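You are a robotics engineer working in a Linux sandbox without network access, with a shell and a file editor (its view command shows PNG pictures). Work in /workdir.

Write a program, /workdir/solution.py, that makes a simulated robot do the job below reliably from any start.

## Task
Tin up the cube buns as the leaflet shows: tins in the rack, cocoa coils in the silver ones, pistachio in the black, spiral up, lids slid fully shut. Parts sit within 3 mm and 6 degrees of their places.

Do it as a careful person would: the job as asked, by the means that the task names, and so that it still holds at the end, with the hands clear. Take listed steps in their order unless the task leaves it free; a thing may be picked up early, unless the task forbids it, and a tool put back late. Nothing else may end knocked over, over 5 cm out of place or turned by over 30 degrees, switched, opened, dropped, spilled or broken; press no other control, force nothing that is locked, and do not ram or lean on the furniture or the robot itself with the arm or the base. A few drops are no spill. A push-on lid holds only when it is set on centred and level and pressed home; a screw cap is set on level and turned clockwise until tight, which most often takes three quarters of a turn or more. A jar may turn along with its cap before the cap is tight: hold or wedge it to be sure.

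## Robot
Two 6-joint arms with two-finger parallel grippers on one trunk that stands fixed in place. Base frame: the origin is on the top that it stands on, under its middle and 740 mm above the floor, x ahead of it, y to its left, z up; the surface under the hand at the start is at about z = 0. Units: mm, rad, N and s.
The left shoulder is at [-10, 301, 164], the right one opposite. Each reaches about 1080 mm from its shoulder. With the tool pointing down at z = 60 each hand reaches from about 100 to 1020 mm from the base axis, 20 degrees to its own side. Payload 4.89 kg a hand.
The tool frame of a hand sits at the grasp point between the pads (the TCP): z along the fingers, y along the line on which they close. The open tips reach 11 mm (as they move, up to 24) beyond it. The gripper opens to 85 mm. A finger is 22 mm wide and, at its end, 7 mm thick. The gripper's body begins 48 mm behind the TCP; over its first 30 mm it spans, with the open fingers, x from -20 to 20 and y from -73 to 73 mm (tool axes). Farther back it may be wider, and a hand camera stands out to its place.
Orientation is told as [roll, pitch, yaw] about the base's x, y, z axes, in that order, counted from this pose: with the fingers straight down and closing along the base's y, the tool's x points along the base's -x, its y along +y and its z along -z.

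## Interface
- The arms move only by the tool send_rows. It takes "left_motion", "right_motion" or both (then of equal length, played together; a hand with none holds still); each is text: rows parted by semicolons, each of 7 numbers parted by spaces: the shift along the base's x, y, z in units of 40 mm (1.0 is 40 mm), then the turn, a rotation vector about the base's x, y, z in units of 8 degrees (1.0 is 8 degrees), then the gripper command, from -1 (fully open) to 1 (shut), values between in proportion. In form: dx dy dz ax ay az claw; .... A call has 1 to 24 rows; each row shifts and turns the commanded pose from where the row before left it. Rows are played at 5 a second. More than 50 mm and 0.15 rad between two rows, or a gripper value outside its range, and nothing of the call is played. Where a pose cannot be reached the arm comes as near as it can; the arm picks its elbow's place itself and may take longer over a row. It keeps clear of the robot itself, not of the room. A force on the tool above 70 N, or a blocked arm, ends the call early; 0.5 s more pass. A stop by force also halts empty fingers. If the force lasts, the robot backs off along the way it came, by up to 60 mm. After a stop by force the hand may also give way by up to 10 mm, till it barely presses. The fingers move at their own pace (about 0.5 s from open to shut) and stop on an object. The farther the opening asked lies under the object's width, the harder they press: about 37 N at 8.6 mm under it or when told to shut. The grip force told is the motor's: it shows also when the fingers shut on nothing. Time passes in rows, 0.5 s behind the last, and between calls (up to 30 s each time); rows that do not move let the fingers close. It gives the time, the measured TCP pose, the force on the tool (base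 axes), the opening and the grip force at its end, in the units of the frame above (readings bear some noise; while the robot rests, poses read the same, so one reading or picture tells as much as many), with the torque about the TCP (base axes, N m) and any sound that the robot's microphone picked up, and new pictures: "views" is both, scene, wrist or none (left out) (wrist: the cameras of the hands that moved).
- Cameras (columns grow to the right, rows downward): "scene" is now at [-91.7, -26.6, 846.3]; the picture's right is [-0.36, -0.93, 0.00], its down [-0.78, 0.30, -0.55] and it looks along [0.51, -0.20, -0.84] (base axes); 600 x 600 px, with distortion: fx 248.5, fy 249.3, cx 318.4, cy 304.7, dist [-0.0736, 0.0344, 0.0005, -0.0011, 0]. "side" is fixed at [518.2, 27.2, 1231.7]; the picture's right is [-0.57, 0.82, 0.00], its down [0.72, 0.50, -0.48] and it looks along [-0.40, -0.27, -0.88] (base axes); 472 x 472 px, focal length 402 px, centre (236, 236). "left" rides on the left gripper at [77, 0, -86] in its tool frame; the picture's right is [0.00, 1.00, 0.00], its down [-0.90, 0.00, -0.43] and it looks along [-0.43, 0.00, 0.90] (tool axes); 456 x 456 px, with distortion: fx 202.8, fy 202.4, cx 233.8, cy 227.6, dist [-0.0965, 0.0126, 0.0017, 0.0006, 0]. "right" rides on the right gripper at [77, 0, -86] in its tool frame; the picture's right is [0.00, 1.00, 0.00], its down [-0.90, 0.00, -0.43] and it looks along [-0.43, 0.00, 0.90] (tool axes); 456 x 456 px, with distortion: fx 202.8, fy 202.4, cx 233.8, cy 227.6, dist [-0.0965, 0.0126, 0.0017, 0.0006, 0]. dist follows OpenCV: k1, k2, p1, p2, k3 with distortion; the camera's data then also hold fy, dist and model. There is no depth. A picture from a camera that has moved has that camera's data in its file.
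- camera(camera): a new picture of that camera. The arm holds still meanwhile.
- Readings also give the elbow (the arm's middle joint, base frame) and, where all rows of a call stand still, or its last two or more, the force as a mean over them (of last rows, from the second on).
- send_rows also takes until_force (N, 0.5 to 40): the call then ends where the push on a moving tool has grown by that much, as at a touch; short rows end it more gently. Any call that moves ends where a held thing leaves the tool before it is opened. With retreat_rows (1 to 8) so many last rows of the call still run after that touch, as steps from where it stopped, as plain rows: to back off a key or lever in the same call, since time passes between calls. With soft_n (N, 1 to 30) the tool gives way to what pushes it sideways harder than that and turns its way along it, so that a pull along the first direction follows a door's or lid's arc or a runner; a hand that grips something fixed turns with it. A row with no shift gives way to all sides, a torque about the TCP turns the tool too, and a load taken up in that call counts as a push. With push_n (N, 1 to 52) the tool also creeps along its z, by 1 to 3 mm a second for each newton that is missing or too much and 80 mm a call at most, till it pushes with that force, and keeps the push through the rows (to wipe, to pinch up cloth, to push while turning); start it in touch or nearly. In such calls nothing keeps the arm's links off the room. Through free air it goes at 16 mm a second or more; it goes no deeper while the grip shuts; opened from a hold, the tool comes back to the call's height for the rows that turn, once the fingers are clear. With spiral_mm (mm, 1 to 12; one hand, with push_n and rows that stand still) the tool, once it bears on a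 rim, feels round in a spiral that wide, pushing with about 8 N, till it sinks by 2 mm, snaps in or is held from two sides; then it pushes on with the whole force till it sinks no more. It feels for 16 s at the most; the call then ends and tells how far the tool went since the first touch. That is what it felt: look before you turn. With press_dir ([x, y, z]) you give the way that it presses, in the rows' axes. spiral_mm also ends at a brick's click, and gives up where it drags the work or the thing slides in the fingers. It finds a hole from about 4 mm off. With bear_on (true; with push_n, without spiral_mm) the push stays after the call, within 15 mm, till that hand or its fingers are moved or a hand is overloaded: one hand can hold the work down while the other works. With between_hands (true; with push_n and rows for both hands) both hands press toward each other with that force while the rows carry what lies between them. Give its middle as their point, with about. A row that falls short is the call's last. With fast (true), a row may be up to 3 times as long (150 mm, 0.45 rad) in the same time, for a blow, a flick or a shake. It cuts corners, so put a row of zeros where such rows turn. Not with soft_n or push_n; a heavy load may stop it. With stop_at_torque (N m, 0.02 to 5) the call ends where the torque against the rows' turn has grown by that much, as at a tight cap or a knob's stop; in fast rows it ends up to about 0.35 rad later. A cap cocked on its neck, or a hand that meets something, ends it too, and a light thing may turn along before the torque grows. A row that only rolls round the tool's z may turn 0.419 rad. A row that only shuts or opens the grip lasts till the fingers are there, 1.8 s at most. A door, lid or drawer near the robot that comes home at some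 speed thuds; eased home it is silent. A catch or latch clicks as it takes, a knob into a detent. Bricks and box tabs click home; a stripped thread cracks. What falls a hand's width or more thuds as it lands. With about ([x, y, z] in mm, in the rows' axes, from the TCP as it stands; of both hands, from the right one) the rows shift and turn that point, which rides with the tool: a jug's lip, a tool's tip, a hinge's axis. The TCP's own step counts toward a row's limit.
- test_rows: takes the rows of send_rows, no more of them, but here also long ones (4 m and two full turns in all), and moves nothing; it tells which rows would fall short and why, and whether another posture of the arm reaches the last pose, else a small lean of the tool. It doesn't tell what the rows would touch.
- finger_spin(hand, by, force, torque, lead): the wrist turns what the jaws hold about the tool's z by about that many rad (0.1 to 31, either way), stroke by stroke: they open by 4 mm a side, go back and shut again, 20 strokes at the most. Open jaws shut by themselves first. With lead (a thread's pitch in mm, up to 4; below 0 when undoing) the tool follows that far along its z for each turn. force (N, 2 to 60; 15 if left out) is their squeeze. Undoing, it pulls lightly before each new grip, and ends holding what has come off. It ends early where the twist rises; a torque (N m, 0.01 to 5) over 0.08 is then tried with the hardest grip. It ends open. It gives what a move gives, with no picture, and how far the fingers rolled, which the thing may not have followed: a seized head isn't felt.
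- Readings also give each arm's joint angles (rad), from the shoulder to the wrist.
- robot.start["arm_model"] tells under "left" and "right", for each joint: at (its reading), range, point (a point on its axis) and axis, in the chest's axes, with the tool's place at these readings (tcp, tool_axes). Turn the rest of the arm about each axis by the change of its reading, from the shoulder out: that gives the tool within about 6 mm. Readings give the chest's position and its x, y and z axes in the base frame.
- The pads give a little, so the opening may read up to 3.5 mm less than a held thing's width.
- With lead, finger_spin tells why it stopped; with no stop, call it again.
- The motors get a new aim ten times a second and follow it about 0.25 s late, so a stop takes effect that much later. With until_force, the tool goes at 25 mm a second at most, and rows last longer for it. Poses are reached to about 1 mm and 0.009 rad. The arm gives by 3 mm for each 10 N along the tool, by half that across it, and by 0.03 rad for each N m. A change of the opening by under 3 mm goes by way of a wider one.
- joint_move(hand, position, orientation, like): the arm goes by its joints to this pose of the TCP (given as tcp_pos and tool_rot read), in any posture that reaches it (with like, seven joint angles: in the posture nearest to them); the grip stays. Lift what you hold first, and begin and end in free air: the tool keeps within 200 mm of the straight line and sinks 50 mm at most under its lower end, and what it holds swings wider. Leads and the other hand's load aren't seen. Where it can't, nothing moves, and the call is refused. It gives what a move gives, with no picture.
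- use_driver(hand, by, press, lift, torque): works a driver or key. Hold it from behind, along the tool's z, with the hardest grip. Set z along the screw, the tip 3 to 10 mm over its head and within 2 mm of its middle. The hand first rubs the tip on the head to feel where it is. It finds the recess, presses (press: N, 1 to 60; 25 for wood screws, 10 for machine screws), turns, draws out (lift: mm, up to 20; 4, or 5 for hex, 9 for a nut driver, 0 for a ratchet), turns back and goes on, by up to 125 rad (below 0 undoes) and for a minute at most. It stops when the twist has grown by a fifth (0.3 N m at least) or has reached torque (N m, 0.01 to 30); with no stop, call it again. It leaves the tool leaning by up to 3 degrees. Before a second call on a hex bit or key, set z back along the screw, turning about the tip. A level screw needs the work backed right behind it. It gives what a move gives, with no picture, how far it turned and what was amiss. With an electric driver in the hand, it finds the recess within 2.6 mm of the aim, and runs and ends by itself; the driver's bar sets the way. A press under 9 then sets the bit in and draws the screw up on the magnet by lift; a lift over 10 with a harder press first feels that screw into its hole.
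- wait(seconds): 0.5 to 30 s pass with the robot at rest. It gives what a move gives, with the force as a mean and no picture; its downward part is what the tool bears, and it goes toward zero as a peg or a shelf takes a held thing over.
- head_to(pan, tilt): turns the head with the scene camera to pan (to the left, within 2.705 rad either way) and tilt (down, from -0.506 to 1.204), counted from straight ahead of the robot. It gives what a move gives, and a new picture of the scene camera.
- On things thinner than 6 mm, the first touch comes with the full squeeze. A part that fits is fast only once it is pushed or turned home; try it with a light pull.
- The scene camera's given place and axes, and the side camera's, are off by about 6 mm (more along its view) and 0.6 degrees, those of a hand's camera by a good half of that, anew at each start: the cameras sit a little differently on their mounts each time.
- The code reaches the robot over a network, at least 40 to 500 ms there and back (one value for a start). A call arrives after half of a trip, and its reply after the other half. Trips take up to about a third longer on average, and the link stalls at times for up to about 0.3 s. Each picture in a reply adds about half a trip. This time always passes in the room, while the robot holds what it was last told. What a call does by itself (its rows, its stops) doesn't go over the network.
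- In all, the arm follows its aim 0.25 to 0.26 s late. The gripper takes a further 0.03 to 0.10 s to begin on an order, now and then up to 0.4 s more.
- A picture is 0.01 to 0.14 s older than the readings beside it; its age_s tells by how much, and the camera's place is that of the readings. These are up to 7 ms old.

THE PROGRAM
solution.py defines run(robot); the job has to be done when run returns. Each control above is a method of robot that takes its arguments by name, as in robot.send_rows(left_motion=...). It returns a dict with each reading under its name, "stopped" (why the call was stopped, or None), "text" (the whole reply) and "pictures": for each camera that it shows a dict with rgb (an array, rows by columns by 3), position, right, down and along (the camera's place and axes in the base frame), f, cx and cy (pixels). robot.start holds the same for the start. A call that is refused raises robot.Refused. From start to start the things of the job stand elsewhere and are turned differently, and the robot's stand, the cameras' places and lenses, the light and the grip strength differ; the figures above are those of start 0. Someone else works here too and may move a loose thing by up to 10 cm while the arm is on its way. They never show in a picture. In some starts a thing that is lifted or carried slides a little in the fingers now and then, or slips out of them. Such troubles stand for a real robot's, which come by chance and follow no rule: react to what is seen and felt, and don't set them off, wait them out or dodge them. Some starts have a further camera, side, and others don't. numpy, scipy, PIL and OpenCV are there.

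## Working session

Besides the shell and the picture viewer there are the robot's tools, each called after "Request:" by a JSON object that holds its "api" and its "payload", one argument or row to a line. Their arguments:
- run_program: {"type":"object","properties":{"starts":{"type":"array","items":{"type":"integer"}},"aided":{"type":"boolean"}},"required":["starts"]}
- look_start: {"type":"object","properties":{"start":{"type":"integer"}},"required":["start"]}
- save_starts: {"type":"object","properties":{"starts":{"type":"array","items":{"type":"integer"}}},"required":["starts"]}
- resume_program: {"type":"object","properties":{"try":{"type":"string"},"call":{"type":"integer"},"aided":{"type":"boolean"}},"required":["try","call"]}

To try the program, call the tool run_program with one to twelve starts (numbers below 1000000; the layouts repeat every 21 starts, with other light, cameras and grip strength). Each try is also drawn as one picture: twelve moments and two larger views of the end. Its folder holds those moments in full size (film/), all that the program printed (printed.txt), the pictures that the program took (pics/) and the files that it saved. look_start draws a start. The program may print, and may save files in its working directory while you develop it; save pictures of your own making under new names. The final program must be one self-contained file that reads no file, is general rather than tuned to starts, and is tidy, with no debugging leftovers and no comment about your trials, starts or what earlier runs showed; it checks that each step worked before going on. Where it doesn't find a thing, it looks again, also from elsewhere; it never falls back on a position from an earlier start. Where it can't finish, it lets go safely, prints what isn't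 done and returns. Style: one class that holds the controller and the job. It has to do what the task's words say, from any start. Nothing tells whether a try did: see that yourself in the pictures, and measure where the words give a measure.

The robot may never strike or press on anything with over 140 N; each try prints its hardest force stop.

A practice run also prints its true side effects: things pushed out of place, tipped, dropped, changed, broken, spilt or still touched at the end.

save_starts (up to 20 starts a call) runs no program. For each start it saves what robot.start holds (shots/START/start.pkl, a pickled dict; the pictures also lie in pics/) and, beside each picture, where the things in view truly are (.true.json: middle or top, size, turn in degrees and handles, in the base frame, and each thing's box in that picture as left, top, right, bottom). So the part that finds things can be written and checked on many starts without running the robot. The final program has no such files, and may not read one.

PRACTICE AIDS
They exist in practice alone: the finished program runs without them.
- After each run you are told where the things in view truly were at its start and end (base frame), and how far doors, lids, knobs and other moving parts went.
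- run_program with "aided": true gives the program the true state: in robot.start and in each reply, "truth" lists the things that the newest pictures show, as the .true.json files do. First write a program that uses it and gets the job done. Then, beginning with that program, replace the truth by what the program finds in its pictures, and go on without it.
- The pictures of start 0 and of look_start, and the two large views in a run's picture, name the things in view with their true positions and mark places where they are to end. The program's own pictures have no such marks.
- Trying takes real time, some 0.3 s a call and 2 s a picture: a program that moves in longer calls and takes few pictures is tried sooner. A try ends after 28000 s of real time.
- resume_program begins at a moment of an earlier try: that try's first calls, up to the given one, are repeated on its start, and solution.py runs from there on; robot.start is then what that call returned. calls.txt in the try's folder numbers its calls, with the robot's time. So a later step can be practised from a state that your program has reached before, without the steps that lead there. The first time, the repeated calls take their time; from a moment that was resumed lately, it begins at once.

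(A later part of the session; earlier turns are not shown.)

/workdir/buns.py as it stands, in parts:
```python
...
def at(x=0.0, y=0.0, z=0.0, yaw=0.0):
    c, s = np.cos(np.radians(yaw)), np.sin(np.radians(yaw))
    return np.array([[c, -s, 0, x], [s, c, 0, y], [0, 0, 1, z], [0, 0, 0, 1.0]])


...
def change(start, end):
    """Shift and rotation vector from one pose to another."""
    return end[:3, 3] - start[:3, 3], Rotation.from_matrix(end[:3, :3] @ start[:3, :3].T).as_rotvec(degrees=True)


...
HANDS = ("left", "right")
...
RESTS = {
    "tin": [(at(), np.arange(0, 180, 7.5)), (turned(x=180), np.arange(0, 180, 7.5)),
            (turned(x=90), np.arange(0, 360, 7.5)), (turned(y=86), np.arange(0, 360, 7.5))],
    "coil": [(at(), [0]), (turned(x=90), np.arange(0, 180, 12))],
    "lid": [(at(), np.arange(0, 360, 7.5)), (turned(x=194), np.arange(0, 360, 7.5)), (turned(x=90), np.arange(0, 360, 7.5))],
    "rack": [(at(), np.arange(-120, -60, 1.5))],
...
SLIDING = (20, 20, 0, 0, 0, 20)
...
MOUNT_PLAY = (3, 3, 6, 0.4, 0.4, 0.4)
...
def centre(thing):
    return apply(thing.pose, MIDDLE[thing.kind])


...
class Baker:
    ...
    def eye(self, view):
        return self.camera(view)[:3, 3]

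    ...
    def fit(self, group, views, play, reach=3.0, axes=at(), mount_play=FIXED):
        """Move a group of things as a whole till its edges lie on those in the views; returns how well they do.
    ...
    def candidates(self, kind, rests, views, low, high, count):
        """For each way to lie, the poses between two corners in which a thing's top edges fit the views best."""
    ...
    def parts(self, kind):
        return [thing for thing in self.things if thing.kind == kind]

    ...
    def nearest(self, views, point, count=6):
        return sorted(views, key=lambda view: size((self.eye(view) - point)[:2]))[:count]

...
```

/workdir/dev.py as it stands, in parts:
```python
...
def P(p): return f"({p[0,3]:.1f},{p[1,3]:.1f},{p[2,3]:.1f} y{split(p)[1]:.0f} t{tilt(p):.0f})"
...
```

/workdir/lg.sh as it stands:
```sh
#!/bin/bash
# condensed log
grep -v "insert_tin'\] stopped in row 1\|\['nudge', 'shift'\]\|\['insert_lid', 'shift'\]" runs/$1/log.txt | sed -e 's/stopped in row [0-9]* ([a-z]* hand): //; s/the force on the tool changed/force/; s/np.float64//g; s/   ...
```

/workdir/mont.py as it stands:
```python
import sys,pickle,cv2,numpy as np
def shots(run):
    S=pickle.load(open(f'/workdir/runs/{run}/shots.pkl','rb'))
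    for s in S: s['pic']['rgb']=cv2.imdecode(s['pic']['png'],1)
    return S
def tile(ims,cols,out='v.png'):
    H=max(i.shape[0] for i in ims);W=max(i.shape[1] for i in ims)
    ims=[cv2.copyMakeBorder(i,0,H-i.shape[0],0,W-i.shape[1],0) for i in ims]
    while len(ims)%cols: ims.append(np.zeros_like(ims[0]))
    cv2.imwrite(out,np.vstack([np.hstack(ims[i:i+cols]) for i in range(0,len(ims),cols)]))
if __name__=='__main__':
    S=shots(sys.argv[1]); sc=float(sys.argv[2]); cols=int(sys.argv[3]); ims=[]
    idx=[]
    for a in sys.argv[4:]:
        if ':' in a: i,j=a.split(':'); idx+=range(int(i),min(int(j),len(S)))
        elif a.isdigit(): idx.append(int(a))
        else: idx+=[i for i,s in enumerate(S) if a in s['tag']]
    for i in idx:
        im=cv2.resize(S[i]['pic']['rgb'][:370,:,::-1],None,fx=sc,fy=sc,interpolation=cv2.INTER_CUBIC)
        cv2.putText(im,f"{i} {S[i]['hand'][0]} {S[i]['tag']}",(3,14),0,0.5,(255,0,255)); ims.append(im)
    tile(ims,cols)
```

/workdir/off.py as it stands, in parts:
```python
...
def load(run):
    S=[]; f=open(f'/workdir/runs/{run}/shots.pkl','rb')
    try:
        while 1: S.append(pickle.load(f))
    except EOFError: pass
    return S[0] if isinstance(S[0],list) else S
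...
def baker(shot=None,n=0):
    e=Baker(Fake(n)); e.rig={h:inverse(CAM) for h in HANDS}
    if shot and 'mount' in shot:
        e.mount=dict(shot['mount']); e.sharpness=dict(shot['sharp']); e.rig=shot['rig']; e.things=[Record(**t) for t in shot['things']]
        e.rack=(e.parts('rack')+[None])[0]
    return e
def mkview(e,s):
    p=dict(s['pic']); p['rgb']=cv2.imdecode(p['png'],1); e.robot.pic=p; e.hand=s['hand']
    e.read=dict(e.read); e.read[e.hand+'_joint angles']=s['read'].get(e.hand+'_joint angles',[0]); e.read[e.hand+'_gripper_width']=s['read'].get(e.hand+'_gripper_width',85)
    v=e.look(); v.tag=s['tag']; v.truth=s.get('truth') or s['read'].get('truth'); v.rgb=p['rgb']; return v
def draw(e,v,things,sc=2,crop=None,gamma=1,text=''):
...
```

Request:
{"api": "run_program", "payload": {
  "starts": [194,199,200,201,202,203,204,205,206,207],
  "aided": true
}}

```text
start 194: the program ran to its end; ended at 583 s after 568 calls; force stops 0; side effects: none; picture: runs/043_start194/film.png
truly, at the start (base frame, mm): tin rack middle [252.0, -50.0, 15.0], turned -90.0 degrees; cube tin middle [245.0, 206.0, 28.0], turned -75.0 degrees; cocoa dough coil middle [154.0, -88.0, 14.0], turned 162.0 degrees; sliding lid middle [256.0, -340.0, 13.0], turned -92.0 degrees; cube tin middle [242.0, 315.0, 28.0], turned -95.0 degrees; pistachio dough coil middle [428.0, -197.0, 19.0], turned 145.0 degrees; sliding lid middle [44.0, -284.0, 13.0], turned -158.0 degrees; cube tin middle [73.0, 268.0, 28.0], turned 20.0 degrees; cocoa dough coil middle [78.0, -165.0, 14.0], turned 41.0 degrees; sliding lid middle [423.0, -402.0, 13.0], turned -4.0 degrees; cube tin middle [347.0, 187.0, 28.0], turned 176.0 degrees; pistachio dough coil middle [395.0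, 31.0, 22.0], turned -55.0 degrees; sliding lid middle [360.0, -302.0, 13.0], turned -71.0 degrees; leaflet middle [588.0, 56.0, 133.0], turned -87.0 degrees; pastry board middle [405.0, -39.0, 4.0], turned -84.0 degrees
truly, at the end (base frame, mm): tin rack middle [252.0, -50.0, 15.0], turned -90.0 degrees; cube tin middle [262.0, 81.0, 31.0], turned -90.0 degrees; cocoa dough coil middle [261.0, -95.0, 21.0], turned 102.0 degrees; sliding lid middle [263.0, -7.0, 67.0], turned -90.0 degrees; cube tin middle [262.0, -182.0, 31.0], turned -90.0 degrees; pistachio dough coil middle [261.0, -7.0, 21.0], turned -154.0 degrees; sliding lid middle [263.0, -182.0, 67.0], turned -90.0 degrees; cube tin middle [262.0, -94.0, 31.0], turned 90.0 degrees; cocoa dough coil middle [262.0, 81.0, 21.0], turned 45.0 degrees; sliding lid middle [263.0, -95.0, 67.0], turned -90.0 degrees; cube tin middle [262.0, -7.0, 31.0], turned -90.0 degrees; pistachio dough coil middle [262.0, -182.0, 21.0], turned -19.0 degrees; sliding lid middle [263.0, 81.0, 67.0], turned -90.0 degrees; pastry board middle [405.0, -39.0, 4.0], turned -84.0 degrees
Trouble with a coil: the fingers did not close on the part
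Trouble with a lid: the held thing left the tool
All four buns are tinned up.

start 199: the program ran to its end; ended at 694 s after 569 calls; force stops 0; side effects: none; picture: runs/043_start199/film.png
truly, at the start (base frame, mm): tin rack middle [129.0, 8.0, 15.0], turned -88.0 degrees; cube tin middle [386.0, 369.0, 28.0], turned 93.0 degrees; cocoa dough coil middle [409.0, 183.0, 22.0], turned 142.0 degrees; sliding lid middle [263.0, -107.0, 13.0], turned 113.0 degrees; cube tin middle [217.0, 249.0, 28.0], turned 166.0 degrees; pistachio dough coil middle [415.0, -114.0, 14.0], turned 137.0 degrees; sliding lid middle [174.0, -332.0, 13.0], turned 109.0 degrees; cube tin middle [406.0, 468.0, 28.0], turned -164.0 degrees; cocoa dough coil middle [455.0, 84.0, 22.0], turned 129.0 degrees; sliding lid middle [317.0, -220.0, 13.0], turned 165.0 degrees; cube tin middle [216.0, 338.0, 28.0], turned -98.0 degrees; pistachio dough coil middle [237.0, 166.0, 14.0], turned -6.0 degrees; sliding lid middle [260.0, 53.0, 13.0], turned 37.0 degrees; leaflet middle [609.0, 62.0, 133.0], turned -90.0 degrees; pastry board middle [416.0, 151.0, 4.0], turned -84.0 degrees; leaflet middle [630.0, -970.0, 133.0], turned -90.0 degrees
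truly, at the end (base frame, mm): tin rack middle [130.0, 9.0, 15.0], turned -88.0 degrees; cube tin middle [135.0, 141.0, 31.0], turned 92.0 degrees; cocoa dough coil middle [135.0, 140.0, 21.0], turned 139.0 degrees; sliding lid middle [136.0, 140.0, 67.0], turned -88.0 degrees; cube tin middle [144.0, -123.0, 31.0], turned -88.0 degrees; pistachio dough coil middle [144.0, -123.0, 21.0], turned 162.0 degrees; sliding lid middle [142.0, -35.0, 67.0], turned -87.0 degrees; cube tin middle [141.0, -35.0, 31.0], turned -88.0 degrees; cocoa dough coil middle [141.0, -35.0, 21.0], turned -135.0 degrees; sliding lid middle [145.0, -123.0, 67.0], turned -88.0 degrees; cube tin middle [138.0, 52.0, 31.0], turned -88.0 degrees; sliding lid middle [139.0, 51.0, 67.0], turned -88.0 degrees; pastry board middle [416.0, 151.0, 4.0], turned -84.0 degrees
Trouble with a lid: the held thing left the tool
All four buns are tinned up.

start 200: the program ran to its end; ended at 883 s after 567 calls; force stops 0; side effects: none; picture: runs/043_start200/film.png
truly, at the start (base frame, mm): tin rack middle [255.0, 50.0, 15.0], turned -89.0 degrees; cube tin middle [72.0, 287.0, 28.0], turned -112.0 degrees; cocoa dough coil middle [349.0, -304.0, 14.0], turned 97.0 degrees; sliding lid middle [186.0, -359.0, 13.0], turned 125.0 degrees; cube tin middle [184.0, 477.0, 28.0], turned 125.0 degrees; pistachio dough coil middle [422.0, 106.0, 22.0], turned -42.0 degrees; sliding lid middle [114.0, -97.0, 13.0], turned 136.0 degrees; cube tin middle [330.0, 332.0, 28.0], turned -27.0 degrees; cocoa dough coil middle [108.0, 38.0, 14.0], turned 104.0 degrees; sliding lid middle [59.0, -204.0, 13.0], turned 22.0 degrees; cube tin middle [139.0, 165.0, 28.0], turned -26.0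 degrees; pistachio dough coil middle [438.0, -150.0, 14.0], turned 74.0 degrees; sliding lid middle [254.0, -210.0, 13.0], turned -101.0 degrees; leaflet middle [610.0, 6.0, 133.0], turned -86.0 degrees; pastry board middle [398.0, 62.0, 4.0], turned -96.0 degrees
truly, at the end (base frame, mm): tin rack middle [256.0, 51.0, 15.0], turned -90.0 degrees; cube tin middle [266.0, 8.0, 31.0], turned 90.0 degrees; cocoa dough coil middle [266.0, 8.0, 21.0], turned 97.0 degrees; sliding lid middle [267.0, 183.0, 67.0], turned -90.0 degrees; cube tin middle [267.0, -82.0, 31.0], turned 90.0 degrees; pistachio dough coil middle [266.0, -82.0, 21.0], turned -71.0 degrees; sliding lid middle [267.0, 95.0, 67.0], turned -89.0 degrees; cube tin middle [266.0, 183.0, 31.0], turned 90.0 degrees; sliding lid middle [268.0, 8.0, 67.0], turned -90.0 degrees; cube tin middle [266.0, 95.0, 31.0], turned -90.0 degrees; pistachio dough coil middle [265.0, 95.0, 21.0], turned 75.0 degrees; sliding lid middle [268.0, -81.0, 67.0], turned -90.0 degrees; pastry board middle [398.0, 62.0, 4.0], turned -96.0 degrees; leaflet middle [610.0, 6.0, 133.0], turned -86.0 degrees; docker handle middle [264.0, 576.0, 12.0], turned -87.0 degrees; drying board middle [406.0, 565.0, 10.0], turned -90.0 degrees
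Trouble with a tin: the tin does not go into its pocket
All four buns are tinned up.

start 201: the program ran to its end; ended at 680 s after 553 calls; force stops 0; side effects: none; picture: runs/043_start201/film.png
truly, at the start (base frame, mm): tin rack middle [248.0, -138.0, 15.0], turned -90.0 degrees; cube tin middle [242.0, 118.0, 28.0], turned 14.0 degrees; cocoa dough coil middle [375.0, -159.0, 22.0], turned 71.0 degrees; sliding lid middle [254.0, -554.0, 13.0], turned 12.0 degrees; cube tin middle [487.0, 122.0, 28.0], turned 8.0 degrees; pistachio dough coil middle [261.0, -446.0, 14.0], turned 79.0 degrees; sliding lid middle [33.0, -258.0, 13.0], turned 1.0 degrees; cube tin middle [181.0, 220.0, 28.0], turned -60.0 degrees; cocoa dough coil middle [392.0, -337.0, 22.0], turned -105.0 degrees; sliding lid middle [137.0, -257.0, 13.0], turned 8.0 degrees; cube tin middle [377.0, 122.0, 28.0], turned -84.0 degrees; pistachio dough coil middle [426.0, 25.0, 14.0], turned -107.0 degrees; sliding lid middle [91.0, -154.0, 13.0], turned 127.0 degrees; leaflet middle [603.0, -182.0, 133.0], turned -82.0 degrees; pastry board middle [391.0, -231.0, 4.0], turned -83.0 degrees
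truly, at the end (base frame, mm): tin rack middle [248.0, -138.0, 15.0], turned -90.0 degrees; cube tin middle [257.0, -5.0, 31.0], turned 90.0 degrees; cocoa dough coil middle [258.0, -182.0, 21.0], turned 100.0 degrees; sliding lid middle [258.0, -4.0, 67.0], turned -90.0 degrees; cube tin middle [258.0, -93.0, 31.0], turned 90.0 degrees; pistachio dough coil middle [258.0, -269.0, 21.0], turned 142.0 degrees; sliding lid middle [260.0, -268.0, 67.0], turned -90.0 degrees; cube tin middle [258.0, -182.0, 31.0], turned -90.0 degrees; cocoa dough coil middle [257.0, -5.0, 21.0], turned -40.0 degrees; sliding lid middle [259.0, -182.0, 67.0], turned -90.0 degrees; cube tin middle [259.0, -269.0, 31.0], turned -90.0 degrees; pistachio dough coil middle [258.0, -94.0, 21.0], turned -78.0 degrees; sliding lid middle [259.0, -92.0, 67.0], turned -90.0 degrees; pastry board middle [391.0, -231.0, 4.0], turned -83.0 degrees; leaflet middle [603.0, -182.0, 133.0], turned -82.0 degrees
Trouble with a tin: the held thing left the tool
Trouble with a lid: the held thing left the tool
All four buns are tinned up.

start 202: the program ran to its end; ended at 525 s after 501 calls; force stops 0; side effects: none; picture: runs/043_start202/film.png
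truly, at the start (base frame, mm): tin rack middle [252.0, 50.0, 15.0], turned -90.0 degrees; cube tin middle [101.0, 96.0, 28.0], turned -80.0 degrees; cocoa dough coil middle [371.0, -13.0, 22.0], turned -67.0 degrees; sliding lid middle [142.0, -206.0, 13.0], turned -28.0 degrees; cube tin middle [139.0, 223.0, 28.0], turned -105.0 degrees; pistachio dough coil middle [404.0, -161.0, 18.0], turned 59.0 degrees; sliding lid middle [439.0, -283.0, 13.0], turned -17.0 degrees; cube tin middle [468.0, 416.0, 28.0], turned -2.0 degrees; cocoa dough coil middle [421.0, 239.0, 14.0], turned -38.0 degrees; sliding lid middle [256.0, -420.0, 13.0], turned 167.0 degrees; cube tin middle [247.0, 376.0, 28.0], turned -143.0 degrees; pistachio dough coil middle [413.0, 333.0, 14.0], turned 96.0 degrees; sliding lid middle [257.0, -221.0, 13.0], turned -24.0 degrees; leaflet middle [588.0, 122.0, 133.0], turned -90.0 degrees; pastry board middle [407.0, 5.0, 4.0], turned -81.0 degrees; brownie pack middle [146.0, -685.0, 9.0], turned -4.0 degrees
truly, at the end (base frame, mm): tin rack middle [253.0, 50.0, 15.0], turned -90.0 degrees; cocoa dough coil middle [264.0, 182.0, 21.0], turned -123.0 degrees; sliding lid middle [264.0, 93.0, 67.0], turned -90.0 degrees; cube tin middle [263.0, 94.0, 31.0], turned -90.0 degrees; pistachio dough coil middle [263.0, 94.0, 21.0], turned 36.0 degrees; sliding lid middle [263.0, -83.0, 67.0], turned -90.0 degrees; cube tin middle [263.0, 6.0, 31.0], turned -90.0 degrees; cocoa dough coil middle [262.0, 7.0, 21.0], turned -92.0 degrees; sliding lid middle [265.0, 182.0, 67.0], turned -90.0 degrees; cube tin middle [262.0, -83.0, 31.0], turned -90.0 degrees; pistachio dough coil middle [263.0, -82.0, 21.0], turned 43.0 degrees; sliding lid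 middle [264.0, 6.0, 67.0], turned -90.0 degrees; docker handle middle [264.0, 576.0, 12.0], turned -87.0 degrees; pastry board middle [407.0, 5.0, 4.0], turned -81.0 degrees; leaflet middle [588.0, 122.0, 133.0], turned -90.0 degrees; drying board middle [406.0, 565.0, 10.0], turned -90.0 degrees
All four buns are tinned up.

start 203: the program ran to its end; ended at 750 s after 757 calls; force stops 0; side effects: none; picture: runs/043_start203/film.png
truly, at the start (base frame, mm): tin rack middle [212.0, -91.0, 15.0], turned -90.0 degrees; cube tin middle [40.0, 99.0, 28.0], turned -160.0 degrees; cocoa dough coil middle [162.0, 199.0, 14.0], turned 150.0 degrees; sliding lid middle [334.0, -329.0, 13.0], turned 112.0 degrees; cube tin middle [66.0, 273.0, 28.0], turned -125.0 degrees; pistachio dough coil middle [-1.0, -245.0, 14.0], turned -125.0 degrees; sliding lid middle [216.0, -390.0, 13.0], turned -91.0 degrees; cube tin middle [369.0, 269.0, 28.0], turned -153.0 degrees; cocoa dough coil middle [306.0, 34.0, 22.0], turned -23.0 degrees; sliding lid middle [97.0, -189.0, 13.0], turned 154.0 degrees; cube tin middle [94.0, -75.0, 28.0], turned 85.0 degrees; pistachio dough coil middle [400.0, -94.0, 14.0], turned -16.0 degrees; sliding lid middle [325.0, -510.0, 13.0], turned -98.0 degrees; leaflet middle [542.0, -159.0, 133.0], turned -90.0 degrees; pastry board middle [326.0, -100.0, 4.0], turned -90.0 degrees
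truly, at the end (base frame, mm): tin rack middle [212.0, -91.0, 15.0], turned -90.0 degrees; cube tin middle [221.0, -136.0, 31.0], turned -90.0 degrees; cocoa dough coil middle [162.0, 199.0, 14.0], turned 150.0 degrees; sliding lid middle [334.0, -329.0, 13.0], turned 112.0 degrees; cube tin middle [21.0, 156.0, 30.0], turned -93.0 degrees; pistachio dough coil middle [-1.0, -245.0, 14.0], turned -125.0 degrees; sliding lid middle [216.0, -390.0, 13.0], turned -91.0 degrees; cube tin middle [221.0, 40.0, 31.0], turned -90.0 degrees; cocoa dough coil middle [306.0, 34.0, 22.0], turned -23.0 degrees; sliding lid middle [97.0, -189.0, 13.0], turned 154.0 degrees; cube tin middle [220.0, -47.0, 31.0], turned 90.0 degrees; pistachio dough coil middle [400.0, -94.0, 14.0], turned -16.0 degrees; sliding lid middle [325.0, -510.0, 13.0], turned -98.0 degrees; docker handle middle [214.0, 426.0, 12.0], turned -87.0 degrees; pastry board middle [326.0, -100.0, 4.0], turned -90.0 degrees
Trouble with a tin: the held thing left the tool
Not in place: tin 4, coil 1, coil 2, coil 3, coil 4, lid 1, lid 2, lid 3, lid 4

start 204: the program ran to its end; ended at 674 s after 626 calls; force stops 0; side effects: none; picture: runs/043_start204/film.png
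truly, at the start (base frame, mm): tin rack middle [252.0, 50.0, 15.0], turned -90.0 degrees; cube tin middle [60.0, 270.0, 28.0], turned 169.0 degrees; cocoa dough coil middle [349.0, -79.0, 22.0], turned -9.0 degrees; sliding lid middle [226.0, -195.0, 13.0], turned -12.0 degrees; cube tin middle [205.0, 361.0, 28.0], turned 50.0 degrees; pistachio dough coil middle [445.0, 0.0, 18.0], turned -152.0 degrees; sliding lid middle [224.0, -312.0, 13.0], turned 6.0 degrees; cube tin middle [358.0, 407.0, 28.0], turned -3.0 degrees; cocoa dough coil middle [414.0, 201.0, 19.0], turned 162.0 degrees; sliding lid middle [369.0, -293.0, 13.0], turned 116.0 degrees; cube tin middle [426.0, 294.0, 28.0], turned -37.0 degrees; pistachio dough coil middle [329.0, 279.0, 14.0], turned -146.0 degrees; sliding lid middle [421.0, -170.0, 13.0], turned -24.0 degrees; leaflet middle [609.0, 40.0, 133.0], turned -95.0 degrees; pastry board middle [393.0, 43.0, 4.0], turned -97.0 degrees
truly, at the end (base frame, mm): tin rack middle [254.0, 51.0, 15.0], turned -90.0 degrees; cube tin middle [263.0, 7.0, 31.0], turned 90.0 degrees; cocoa dough coil middle [263.0, 6.0, 21.0], turned 46.0 degrees; sliding lid middle [265.0, 96.0, 67.0], turned -90.0 degrees; cube tin middle [263.0, -82.0, 31.0], turned 90.0 degrees; pistachio dough coil middle [263.0, -83.0, 21.0], turned -125.0 degrees; sliding lid middle [264.0, 7.0, 67.0], turned -90.0 degrees; cube tin middle [265.0, 183.0, 31.0], turned 90.0 degrees; cocoa dough coil middle [264.0, 182.0, 21.0], turned 160.0 degrees; sliding lid middle [266.0, 183.0, 67.0], turned -90.0 degrees; cube tin middle [264.0, 95.0, 31.0], turned -90.0 degrees; pistachio dough coil middle [263.0, 94.0, 21.0], turned -148.0 degrees; sliding lid middle [264.0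, -83.0, 67.0], turned -90.0 degrees; pastry board middle [393.0, 43.0, 4.0], turned -97.0 degrees; leaflet middle [609.0, 40.0, 133.0], turned -95.0 degrees
Trouble with a lid: the lid does not slide on
All four buns are tinned up.

start 205: the program ran to its end; ended at 692 s after 520 calls; force stops 0; side effects: none; picture: runs/043_start205/film.png
truly, at the start (base frame, mm): tin rack middle [266.0, 43.0, 15.0], turned -88.0 degrees; cube tin middle [224.0, 304.0, 28.0], turned 147.0 degrees; cocoa dough coil middle [475.0, -36.0, 14.0], turned 21.0 degrees; sliding lid middle [212.0, -286.0, 13.0], turned 29.0 degrees; cube tin middle [452.0, 278.0, 28.0], turned 140.0 degrees; pistachio dough coil middle [440.0, -225.0, 14.0], turned -10.0 degrees; sliding lid middle [306.0, -412.0, 13.0], turned -101.0 degrees; cube tin middle [230.0, 420.0, 28.0], turned -166.0 degrees; cocoa dough coil middle [131.0, -18.0, 14.0], turned 158.0 degrees; sliding lid middle [529.0, -203.0, 13.0], turned 107.0 degrees; cube tin middle [361.0, 304.0, 28.0], turned -93.0 degrees; pistachio dough coil middle [131.0, 116.0, 14.0], turned -78.0 degrees; sliding lid middle [353.0, -244.0, 13.0], turned -105.0 degrees; docker frame middle [406.0, 572.0, 24.0], turned -180.0 degrees; drying board middle [406.0, 565.0, 10.0], turned -90.0 degrees; long sleeve middle [436.0, 735.0, 24.0], turned 90.0 degrees
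truly, at the end (base frame, mm): tin rack middle [266.0, 43.0, 15.0], turned -89.0 degrees; cube tin middle [273.0, 176.0, 31.0], turned 91.0 degrees; cocoa dough coil middle [273.0, 176.0, 21.0], turned 48.0 degrees; sliding lid middle [281.0, -88.0, 67.0], turned -89.0 degrees; cube tin middle [275.0, 88.0, 31.0], turned 91.0 degrees; pistachio dough coil middle [274.0, 89.0, 21.0], turned 49.0 degrees; sliding lid middle [278.0, 0.0, 67.0], turned -89.0 degrees; cube tin middle [277.0, 0.0, 31.0], turned 91.0 degrees; cocoa dough coil middle [277.0, 1.0, 21.0], turned 77.0 degrees; sliding lid middle [276.0, 89.0, 67.0], turned -89.0 degrees; cube tin middle [279.0, -89.0, 31.0], turned -89.0 degrees; pistachio dough coil middle [280.0, -89.0, 21.0], turned -78.0 degrees; sliding lid middle [274.0, 177.0, 67.0], turned -89.0 degrees; pastry board middle [376.0, 50.0, 4.0], turned -90.0 degrees; leaflet middle [631.0, 92.0, 133.0], turned -90.0 degrees
All four buns are tinned up.

start 206: the program ran to its end; ended at 735 s after 664 calls; force stops 0; side effects: none; picture: runs/043_start206/film.png
truly, at the start (base frame, mm): tin rack middle [268.0, 22.0, 15.0], turned -90.0 degrees; cube tin middle [121.0, 286.0, 28.0], turned -129.0 degrees; cocoa dough coil middle [138.0, 139.0, 14.0], turned 106.0 degrees; sliding lid middle [82.0, -281.0, 13.0], turned 170.0 degrees; cube tin middle [309.0, 431.0, 28.0], turned -91.0 degrees; pistachio dough coil middle [424.0, -92.0, 22.0], turned -80.0 degrees; sliding lid middle [498.0, -367.0, 13.0], turned -107.0 degrees; cube tin middle [264.0, 336.0, 28.0], turned -44.0 degrees; cocoa dough coil middle [455.0, 187.0, 22.0], turned -127.0 degrees; sliding lid middle [389.0, -340.0, 13.0],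 turned -66.0 degrees; cube tin middle [514.0, 295.0, 28.0], turned -153.0 degrees; pistachio dough coil middle [468.0, 102.0, 18.0], turned -50.0 degrees; sliding lid middle [239.0, -237.0, 13.0], turned -19.0 degrees; leaflet middle [616.0, -43.0, 133.0], turned -90.0 degrees; pastry board middle [406.0, 46.0, 4.0], turned -96.0 degrees
truly, at the end (base frame, mm): tin rack middle [269.0, 22.0, 15.0], turned -90.0 degrees; cube tin middle [278.0, -22.0, 31.0], turned -90.0 degrees; cocoa dough coil middle [278.0, -23.0, 21.0], turned 104.0 degrees; sliding lid middle [279.0, 153.0, 67.0], turned -90.0 degrees; cube tin middle [279.0, -109.0, 31.0], turned -90.0 degrees; pistachio dough coil middle [280.0, 65.0, 21.0], turned -30.0 degrees; sliding lid middle [280.0, 65.0, 67.0], turned -90.0 degrees; cube tin middle [278.0, 153.0, 31.0], turned -90.0 degrees; cocoa dough coil middle [278.0, 152.0, 21.0], turned -133.0 degrees; sliding lid middle [280.0, -110.0, 67.0], turned -90.0 degrees; cube tin middle [279.0, 65.0, 31.0], turned -90.0 degrees; pistachio dough coil middle [278.0, -110.0, 21.0], turned 8.0 degrees; sliding lid middle [279.0, -22.0, 67.0], turned -90.0 degrees; pastry board middle [406.0, 45.0, 4.0], turned -96.0 degrees; leaflet middle [616.0, -43.0, 133.0], turned -90.0 degrees
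Trouble with a tin: the held thing left the tool
Trouble with a lid: the part has slipped
Trouble with a lid: the lid does not slide on
All four buns are tinned up.

start 207: the program ran to its end; ended at 62 s after 56 calls; force stops 0; side effects: none; picture: runs/043_start207/film.png
truly, at the start (base frame, mm): tin rack middle [244.0, 130.0, 15.0], turned -91.0 degrees; cube tin middle [69.0, 115.0, 28.0], turned -96.0 degrees; cocoa dough coil middle [425.0, 225.0, 19.0], turned 152.0 degrees; sliding lid middle [185.0, -129.0, 13.0], turned 25.0 degrees; cube tin middle [309.0, 404.0, 28.0], turned 170.0 degrees; pistachio dough coil middle [444.0, -259.0, 14.0], turned 75.0 degrees; sliding lid middle [123.0, -258.0, 13.0], turned -110.0 degrees; cube tin middle [205.0, 452.0, 28.0], turned -51.0 degrees; cocoa dough coil middle [344.0, 156.0, 22.0], turned -18.0 degrees; sliding lid middle [238.0, -261.0, 13.0], turned -105.0 degrees; cube tin middle [501.0, 318.0, 28.0], turned 93.0 degrees; pistachio dough coil middle [420.0, 336.0, 14.0], turned 90.0 degrees; sliding lid middle [436.0, -92.0, 13.0], turned 23.0 degrees; leaflet middle [601.0, 55.0, 133.0], turned -89.0 degrees; pastry board middle [378.0, 119.0, 4.0], turned -88.0 degrees
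truly, at the end (base frame, mm): tin rack middle [244.0, 130.0, 15.0], turned -91.0 degrees; cube tin middle [69.0, 115.0, 28.0], turned -96.0 degrees; cocoa dough coil middle [425.0, 225.0, 19.0], turned 152.0 degrees; sliding lid middle [185.0, -129.0, 13.0], turned 25.0 degrees; cube tin middle [309.0, 404.0, 28.0], turned 170.0 degrees; pistachio dough coil middle [444.0, -259.0, 14.0], turned 75.0 degrees; sliding lid middle [123.0, -258.0, 13.0], turned -110.0 degrees; cube tin middle [205.0, 452.0, 28.0], turned -51.0 degrees; cocoa dough coil middle [344.0, 156.0, 22.0], turned -18.0 degrees; sliding lid middle [238.0, -261.0, 13.0], turned -105.0 degrees; cube tin middle [501.0, 318.0, 28.0], turned 93.0 degrees; pistachio dough coil middle [420.0, 336.0, 14.0], turned 90.0 degrees; sliding lid middle [436.0, -92.0, 13.0], turned 23.0 degrees; pastry board middle [378.0, 119.0, 4.0], turned -88.0 degrees
Trouble: the rack was not found
Not in place: tin 1, tin 2, tin 3, tin 4, coil 1, coil 2, coil 3, coil 4, lid 1, lid 2, lid 3, lid 4
```

```bash
cd /workdir; ./lg.sh 043_start207 200; ./lg.sh 043_start203 200 | sed -n 1,50p; python off.py 043_start207 1 4 0:16
```

```text
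62 #15 END 
116 #28 discover tin ['(66.4,272.9,0.0 y55 t0) s1 q0.95 l-2.2 ', '(93.7,-75.9,0.0 y84 t0) s1 q0.89 l-1.3 ', '(40.7,98.4,0.0 y20 t0) s0 q0.88 l-0.4 ', '(369.1,268.2,0.0 y27 t0) s0 q0.87 l-0.3 '] 
116 #28 discover coil ['(162.1,198.3,0.0 y0 t0) s0 q1.04 l-0.4 ', '(306.5,34.0,8.6 y-0 t0) s0 q0.88 l-0.6 ', '(-0.8,-245.9,0.0 y0 t0) s1 q0.82 l-0.3 ', '(400.2,-94.2,0.0 y-0 t0) s1 q0.80 l-0.1 '] 
116 #28 discover lid ['(215.7,-391.0,0.0 y-91 t0) sNone q0.87 l0.4 ', '(97.3,-189.2,0.0 y154 t0) sNone q0.87 l0.6 ', '(334.2,-329.9,0.0 y112 t0) sNone q0.79 l0.4 ', '(325.1,-510.5,0.0 y-98 t0) sNone q
116 #28 EXPLORED sharp {'left': (0.5621690233851331), 'right': (0.6596587524373587)} mount [array([-2.5, 3.6, -5. , 0.1, 0.2, -0.1]), array([ 3.7, 2.3, -4.9, -0. , 0.1, -0. ])] safe_x 414 spots 16 lea
116 #28 PLAN tin (369.1,268.2,0.0 y27 t0) -> 0 right lean 0/0 w 56 cost 15 
126 #30 inspect 0.96 0.93 (368.9,268.4,0.0 y27 t0) [-0.2 0.2 0. ] ERR[-0.1 -0.6 -0. ] tilt0
135 #31 hold q0.69 [-1. 0.3 3.5] [-0.1 0.1 0.2] w 55.9 rack q1.06 [0. 0.] ERR[-0.7 -0.7 0.6] tilt0 
146 #33 verify tin True q-1.00 [0.4 0.4 0. ] [ 0. 0. -0.1] rack q1.03 [-0.3 0.2] ERR[0.7 0.6 0. ] tilt0
146 #33 PLAN tin (93.7,-75.9,0.0 y84 t0) -> 1 right lean 0/0 w 56 cost 22 
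150 #35 inspect 0.82 0.86 (93.3,-75.2,0.0 y84 t0) [-0.4 0.6 0. ] ERR[-0.7 -0.2 0. ] tilt0
159 #36 hold q0.83 [ 1.5 0.4 -0.7] [ 0. -0.6 0. ] w 56.2 rack q1.02 [-0. 0.] ERR[-0.8 -0.7 1.4] tilt0 
172 #38 verify tin True q-1.00 [-0.5 -0.4 0. ] [ 0. 0. -0.2] rack q0.94 [ 0. -0.6] ERR[ 0.4 -0.1 0. ] tilt0
172 #38 PLAN tin (40.7,98.4,0.0 y20 t0) -> 2 right lean 30/30 w 56 cost 57 
177 #40 inspect 1.00 1.02 (41.0,98.7,0.0 y20 t0) [0.3 0.3 0. ] ERR[ 1. -0.3 0. ] tilt0
188 #41 hold q0.77 [-2.6 -0.6 3.7] [ 0. -1.1 -0.1] w 56.2 rack q0.94 [-0. 0.] ERR[ 1. 0.1 -4.2] tilt0 
194 #42 hold q0.67 [-0.8 0.6 -0.6] [-0. -1.2 0.1] w 56.2 rack q0.96 [ 0. -0.] ERR[0.4 1.3 0.2] tilt1 
207 #44 verify tin True q-1.00 [0.7 0.6 0. ] [ 0. 0. -0.1] rack q0.85 [-0. 0.4] ERR[0. 0. 0.] tilt0
207 #44 PLAN tin (66.4,272.9,0.0 y55 t0) -> 3 right lean 15/15 w 56 cost 90 
212 #46 inspect 0.83 0.78 (65.9,272.9,0.0 y54 t0) [-0.5 0. 0. ] ERR[-0.1 -0.1 0. ] tilt0
220 #46 BACK OUT holding False the held thing left the tool
224 #46 SEEK tin [144.3 123.8 143.1]
232 #50 discover tin ['(22.4,184.2,28.8 y-91 t86) s1 q0.79 l-1.2 ERR[-0.1 0.3 0.8] tilt86'] 
232 #50 truth [([21.0, 156.0, 30.0], 86), ([221.0, 40.0, 31.0], 0), ([220.0, -47.0, 31.0], 0)]
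249 #50 PLAN tin (22.4,184.2,28.8 y-91 t86) -> (217.2,289.6,8.5 y179 t15) left lean 11/60 w 56 cost 153 
255 #52 inspect 1.10 1.05 (-7.0,157.5,29.3 y-5 t89) [-29.4 -26.7 0.4] ERR[-0. 0.1 -0.4] tilt86
255 #52 PLAN tin (-7.0,157.5,29.3 y-5 t89) -> (251.1,223.9,8.6 y55 t15) left lean 37/38 w 56 cost 64 
264 #55 inspect 0.92 0.63 (23.7,183.6,30.0 y-92 t85) [30.7 26.2 0.7] ERR[ 1.2 -0.2 2.3] tilt86
264 #55 PLAN tin (23.7,183.6,30.0 y-92 t85) -> (217.2,289.6,8.4 y178 t15) left lean 10/60 w 56 cost 121 
270 #57 inspect 1.16 1.11 (-6.9,157.3,29.6 y-5 t89) [-30.6 -26.4 -0.4] ERR[ 0.1 -0.1 -0.1] tilt86
270 #57 PLAN tin (-6.9,157.3,29.6 y-5 t89) -> (251.1,223.9,8.5 y55 t15) left lean 37/38 w 56 cost 64 
278 #58 stop ['look_from', 'travel'] left hand out of reach, approached as far as the arm can [ 7.8 191. 146.6] F [-0.4 0.2 -0.6] w 85.2 ["row 5 (row 5: the arm would meet the robot's body; short by 3
278 #58 stop ['look_from', 'travel'] left hand out of reach, approached as far as the arm can [ 8.4 191.1 146.6] F [-0.1 -0.5 -0.9] w 85.2 ["row 1 (row 1: the arm would meet the robot's body; short by
281 #60 inspect 1.09 0.79 (23.6,183.7,28.0 y-94 t85) [30.5 26.4 -1.6] ERR[ 1.2 -0.2 0.4] tilt86
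281 #60 PLAN tin (23.6,183.7,28.0 y-94 t85) -> (217.2,289.6,8.4 y176 t15) left lean 10/60 w 56 cost 117 
288 #62 inspect 1.12 1.06 (-6.9,157.1,29.3 y-5 t89) [-30.5 -26.5 1.3] ERR[ 0.1 -0.2 -0.3] tilt86
288 #62 PLAN tin (-6.9,157.1,29.3 y-5 t89) -> (258.9,161.1,8.5 y-125 t15) left lean 37/38 w 56 cost 64 
296 #65 inspect 1.01 0.72 (23.8,183.6,29.3 y-92 t85) [30.7 26.5 -0. ] ERR[ 1.4 -0.2 1.6] tilt86
296 #65 PLAN tin (23.8,183.6,29.3 y-92 t85) -> (217.2,289.6,8.4 y178 t15) left lean 10/60 w 56 cost 123 
303 #67 inspect 1.09 1.07 (50.3,154.6,29.7 y179 t90) [ 26.5 -29. 0.4] ERR[ 1.3 0. -0.3] tilt86
303 #67 PLAN tin (50.3,154.6,29.7 y179 t90) -> (217.2,289.6,8.5 y179 t15) left lean 37/38 w 56 cost 58 
322 #70 inspect 1.15 1.09 (22.1,184.0,28.4 y-94 t86) [-28.2 29.5 -1.2] ERR[-0.4 0.1 0.5] tilt86
322 #70 PLAN tin (22.1,184.0,28.4 y-94 t86) -> (217.2,289.6,8.4 y176 t15) left lean 11/60 w 56 cost 125 
327 #72 inspect 1.15 1.11 (-6.8,157.3,29.2 y-5 t89) [-28.9 -26.7 0.8] ERR[ 0.1 -0.1 -0.4] tilt86
327 #72 PLAN tin (-6.8,157.3,29.2 y-5 t89) -> (251.1,223.9,8.5 y55 t15) left lean 37/38 w 56 cost 64 
337 #75 inspect 1.11 0.77 (23.9,183.5,28.1 y-94 t85) [30.7 26.1 -1.1] ERR[ 1.3 -0.4 0.5] tilt86
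337 #75 PLAN tin (23.9,183.5,28.1 y-94 t85) -> (217.2,289.6,8.3 y176 t15) left lean 10/60 w 56 cost 118 
343 #77 inspect 1.15 1.10 (-7.1,157.3,29.4 y-5 t90) [-30.9 -26.1 1.3] ERR[-0.1 -0.1 -0.4] tilt86
343 #77 PLAN tin (-7.1,157.3,29.4 y-5 t90) -> (251.1,223.9,8.5 y55 t15) left lean 37/38 w 56 cost 64 
352 #80 inspect 1.01 0.71 (23.6,183.6,29.7 y-92 t85) [30.6 26.3 0.2] ERR[ 1.2 -0.3 1.9] tilt86
352 #80 PLAN tin (23.6,183.6,29.7 y-92 t85) -> (217.2,289.7,8.4 y178 t15) left lean 10/60 w 56 cost 123 
```

View /workdir/v.png

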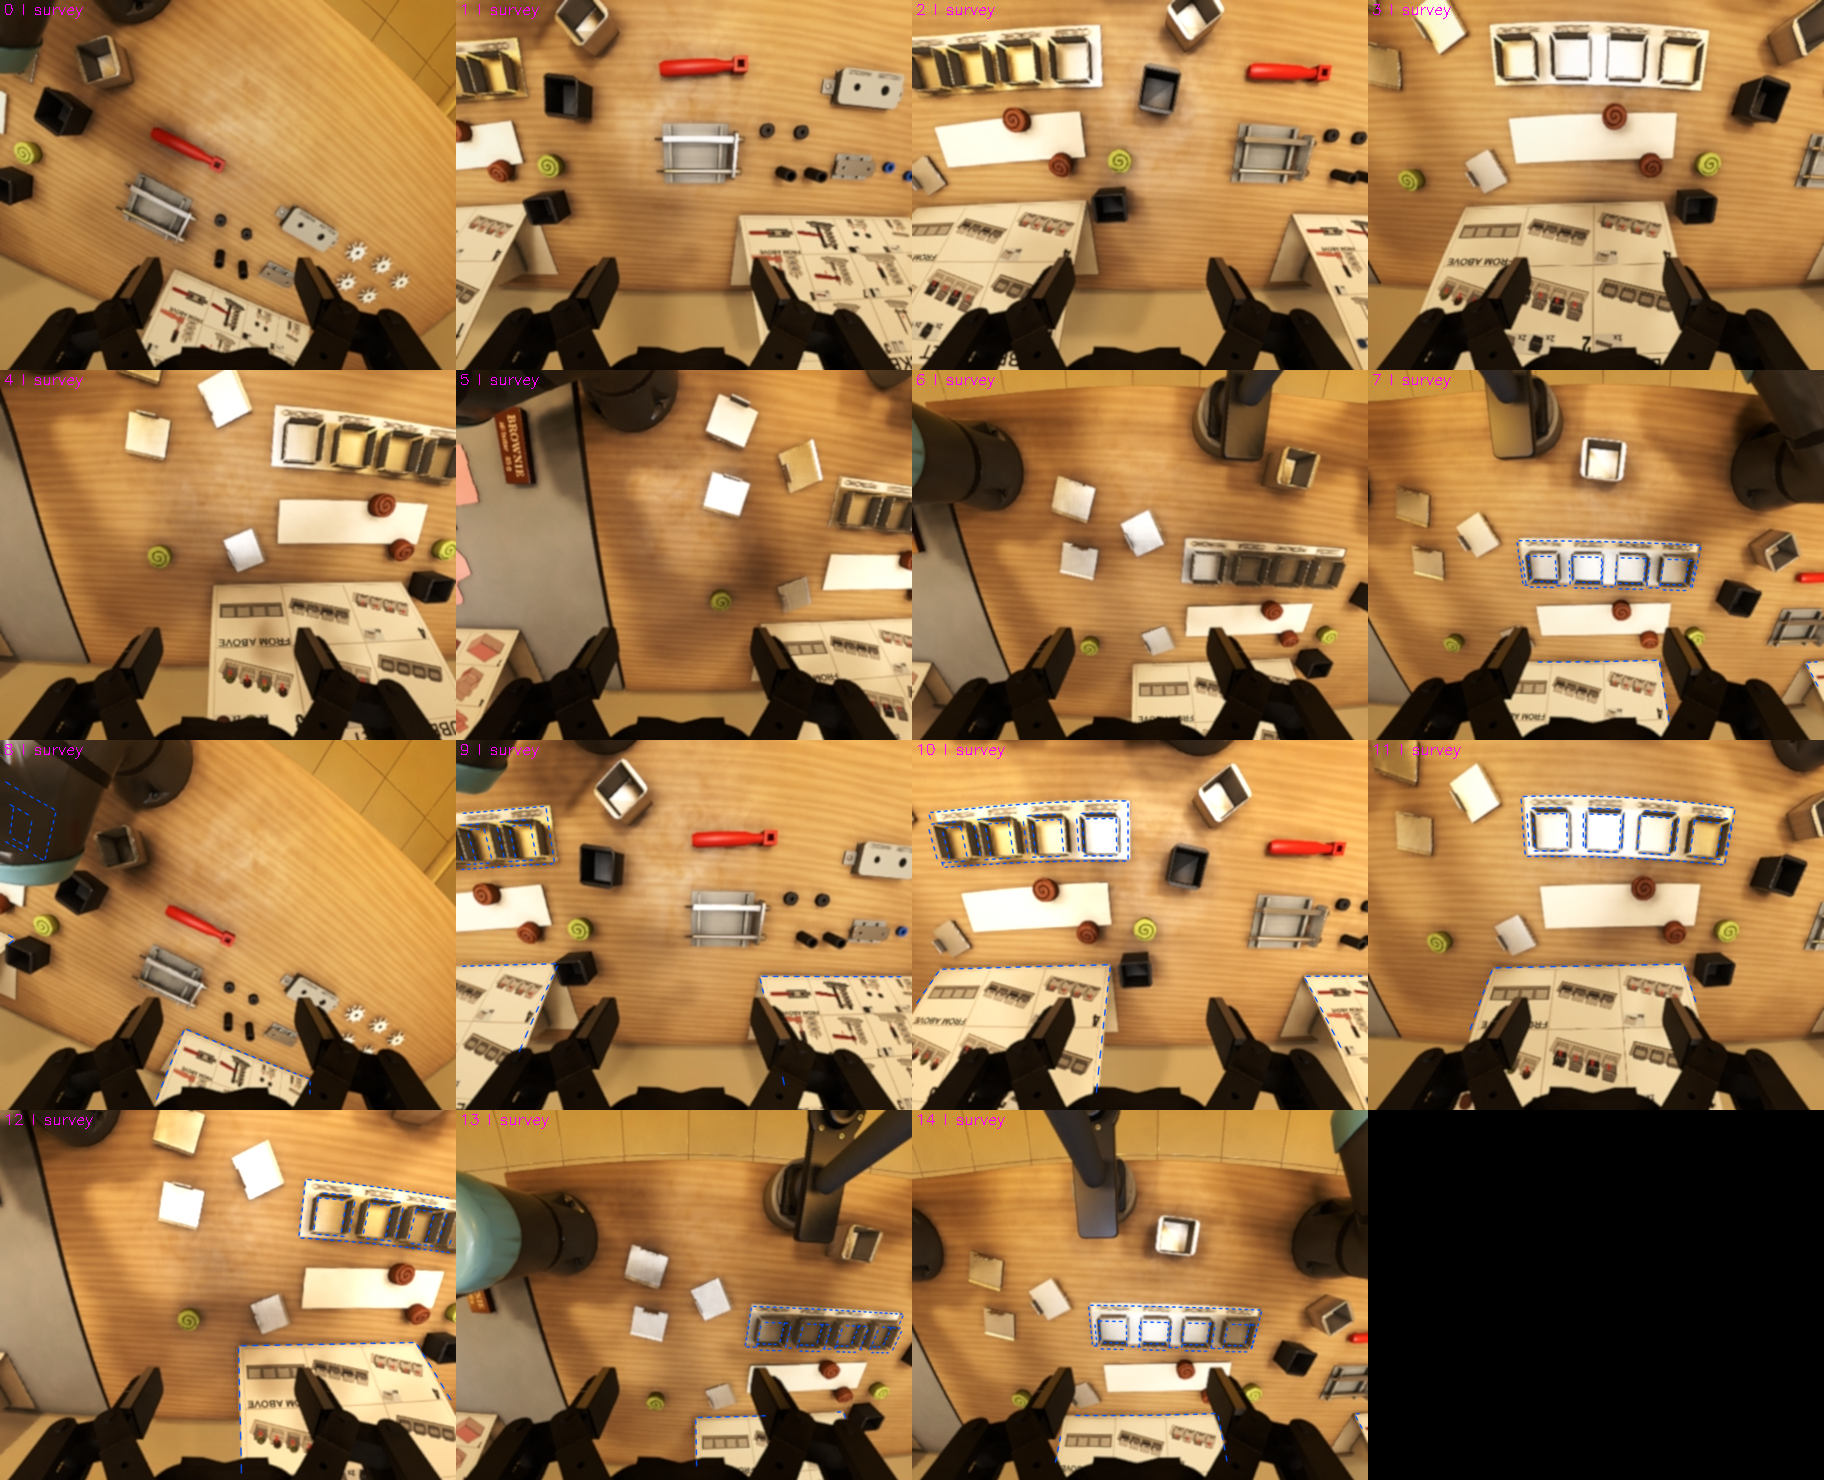

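```bash
cd /workdir && cat > t72.py <<'E'
from off import *
from multiprocessing import Pool
def one(run):
    f=open(run+'/shots.pkl','rb'); S=[]
    try:
        while 1:
            s=pickle.load(f)
            if s['tag']!='survey' or s['hand']!='left' or len(S)==8: break
            S.append(s)
    except Exception: return
    if len(S)<6: return
    e=baker(); V=[mkview(e,s) for s in S]
    res=[]
    for pose in e.candidates("rack", RESTS["rack"], V, (40, -560), (450, 560), 4):
        r=Record(kind='rack',pose=pose,slot=None); e.mount={h:at() for h in HANDS}
        N=e.nearest(V,centre(r)); a=e.fit([r],N,SLIDING,6); p=r.pose
        for reach in (7,2): b=e.fit([r],V,SLIDING,reach,mount_play=MOUNT_PLAY)
        res.append((round(a,2),round(b,2),P(p),np.r_[change(at(),e.mount['left'])].round(1)))
    res.sort(key=lambda r:-r[0])
    return run,res
runs=sorted(glob.glob('runs/03[5-9]_*/shots.pkl')+glob.glob('runs/04*/shots.pkl')); runs=[r[:-10] for r in runs]
with Pool(6) as p: R=[r for r in p.map(one,runs) if r]
R.sort(key=lambda r:r[1][0][0]); print(len(R))
for run,res in R[:10]: print(run,[(float(a),float(b)) for a,b,_,_ in res],res[0][2:])
print('max false',max(r[1][1][0] for r in R),max(max(x[1] for x in r[1][1:]) for r in R),'min true cal',sorted(float(r[1][0][1]) for r in R)[:5],'min ratio',min(r[1][0][0]/r[1][1][0] for r in R))
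E
nproc; time python t72.py
cat > t73.py <<'E'
from off import *
S=load('043_start203'); ims=[]
for i in list(range(46,58)):
    e=baker(S[51]); v=mkview(e,S[i]); t=[t for t in e.parts('tin') if t.slot is None]
    ims.append(draw(e,v,t,3,60,gamma=.6,text=f"{i} {S[i]['tag']} {e.eye(v).round()}"))
print([t for t in S[50]['truth'] if 'cube' in t['name']])
tile(ims,4)
E
python t73.py
```

```text
2
33
runs/043_start207 [(0.5, 1.01), (0.42, 0.76), (0.38, 0.75), (0.3, 0.55)] ('(249.4,123.3,0.0 y-91 t0)', array([  2.2,  -0.8, -10.1,   0. ,   0.1,  -0.2]))
runs/039_start183 [(0.54, 1.12), (0.46, 0.8), (0.41, 0.83), (0.35, 0.58)] ('(255.5,48.9,0.0 y-90 t0)', array([ 0. ,  1.3, -8.5, -0. , -0.1, -0.1]))
runs/043_start203 [(0.54, 1.01), (0.46, 0.79), (0.39, 0.74), (0.39, 0.62)] ('(213.5,-88.9,0.0 y-91 t0)', array([-0.2,  1. , -6.9, -0.1,  0.2, -0.1]))
runs/038_start182 [(0.56, 1.09), (0.46, 0.86), (0.45, 0.82), (0.37, 0.65)] ('(209.3,-90.5,0.0 y-90 t0)', array([ 0.3,  0.9, -6.8, -0.4, -0.5,  0.3]))
runs/042_start192 [(0.57, 1.07), (0.44, 0.76), (0.44, 0.79), (0.31, 0.55)] ('(262.7,66.9,0.0 y-89 t0)', array([ 0.1,  0.9, -6.5, -0.2,  0. , -0.1]))
runs/043_start200 [(0.57, 1.08), (0.48, 0.77), (0.43, 0.82), (0.3, 0.59)] ('(257.8,53.0,0.0 y-90 t0)', array([-0.1,  1.1, -7.8,  0.1, -0.3, -0.5]))
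runs/043_start202 [(0.64, 1.08), (0.49, 0.82), (0.48, 0.76), (0.36, 0.59)] ('(255.5,47.4,0.0 y-90 t0)', array([ 0.1,  1. , -5.4, -0.3,  0.2, -0.1]))
runs/038_start180 [(0.67, 1.17), (0.56, 0.91), (0.54, 0.86), (0.43, 0.69)] ('(253.5,-134.6,0.0 y-90 t0)', array([ 0.2,  0.8, -5.6,  0.2, -0. , -0.1]))
runs/043_start204 [(0.67, 0.95), (0.51, 0.71), (0.48, 0.69), (0.35, 0.49)] ('(251.9,56.0,0.0 y-90 t0)', array([-0.9,  0.2,  3.4, -0.4, -0.3, -0.1]))
runs/042_start196 [(0.72, 1.14), (0.58, 0.86), (0.55, 0.81), (0.42, 0.61)] ('(252.9,44.3,0.0 y-90 t0)', array([ 0.3,  0.7, -4.2, -0. ,  0.3, -0. ]))
max false 0.95 0.96 min true cal [0.95, 1.01, 1.01, 1.05, 1.06] min ratio 1.173913043478261
[{'name': 'cube tin', 'centre': [221.0, -136.0, 31.0], 'size': [64.0, 56.0, 56.0], 'yaw': -90.0, 'tilt': 0, 'foot_top_z': [3.0, 59.0]}, {'name': 'cube tin', 'centre': [21.0, 156.0, 30.0], 'size': [64.0, 56.0, 56.0], 'yaw': -93.0, 'tilt': 86, 'foot_top_z': [-4.0, 64.0]}, {'name': 'cube tin', 'centre': [221.0, 40.0, 31.0], 'size': [64.0, 56.0, 56.0], 'yaw': -90.0, 'tilt': 0, 'foot_top_z': [3.0, 59.0]}, {'name': 'cube tin', 'centre': [220.0, -47.0, 31.0], 'size': [64.0, 56.0, 56.0], 'yaw': 90.0, 'tilt': 0, 'foot_top_z': [3.0, 59.0]}]
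real	0m16.234s
user	0m31.219s
sys	0m0.689s
```

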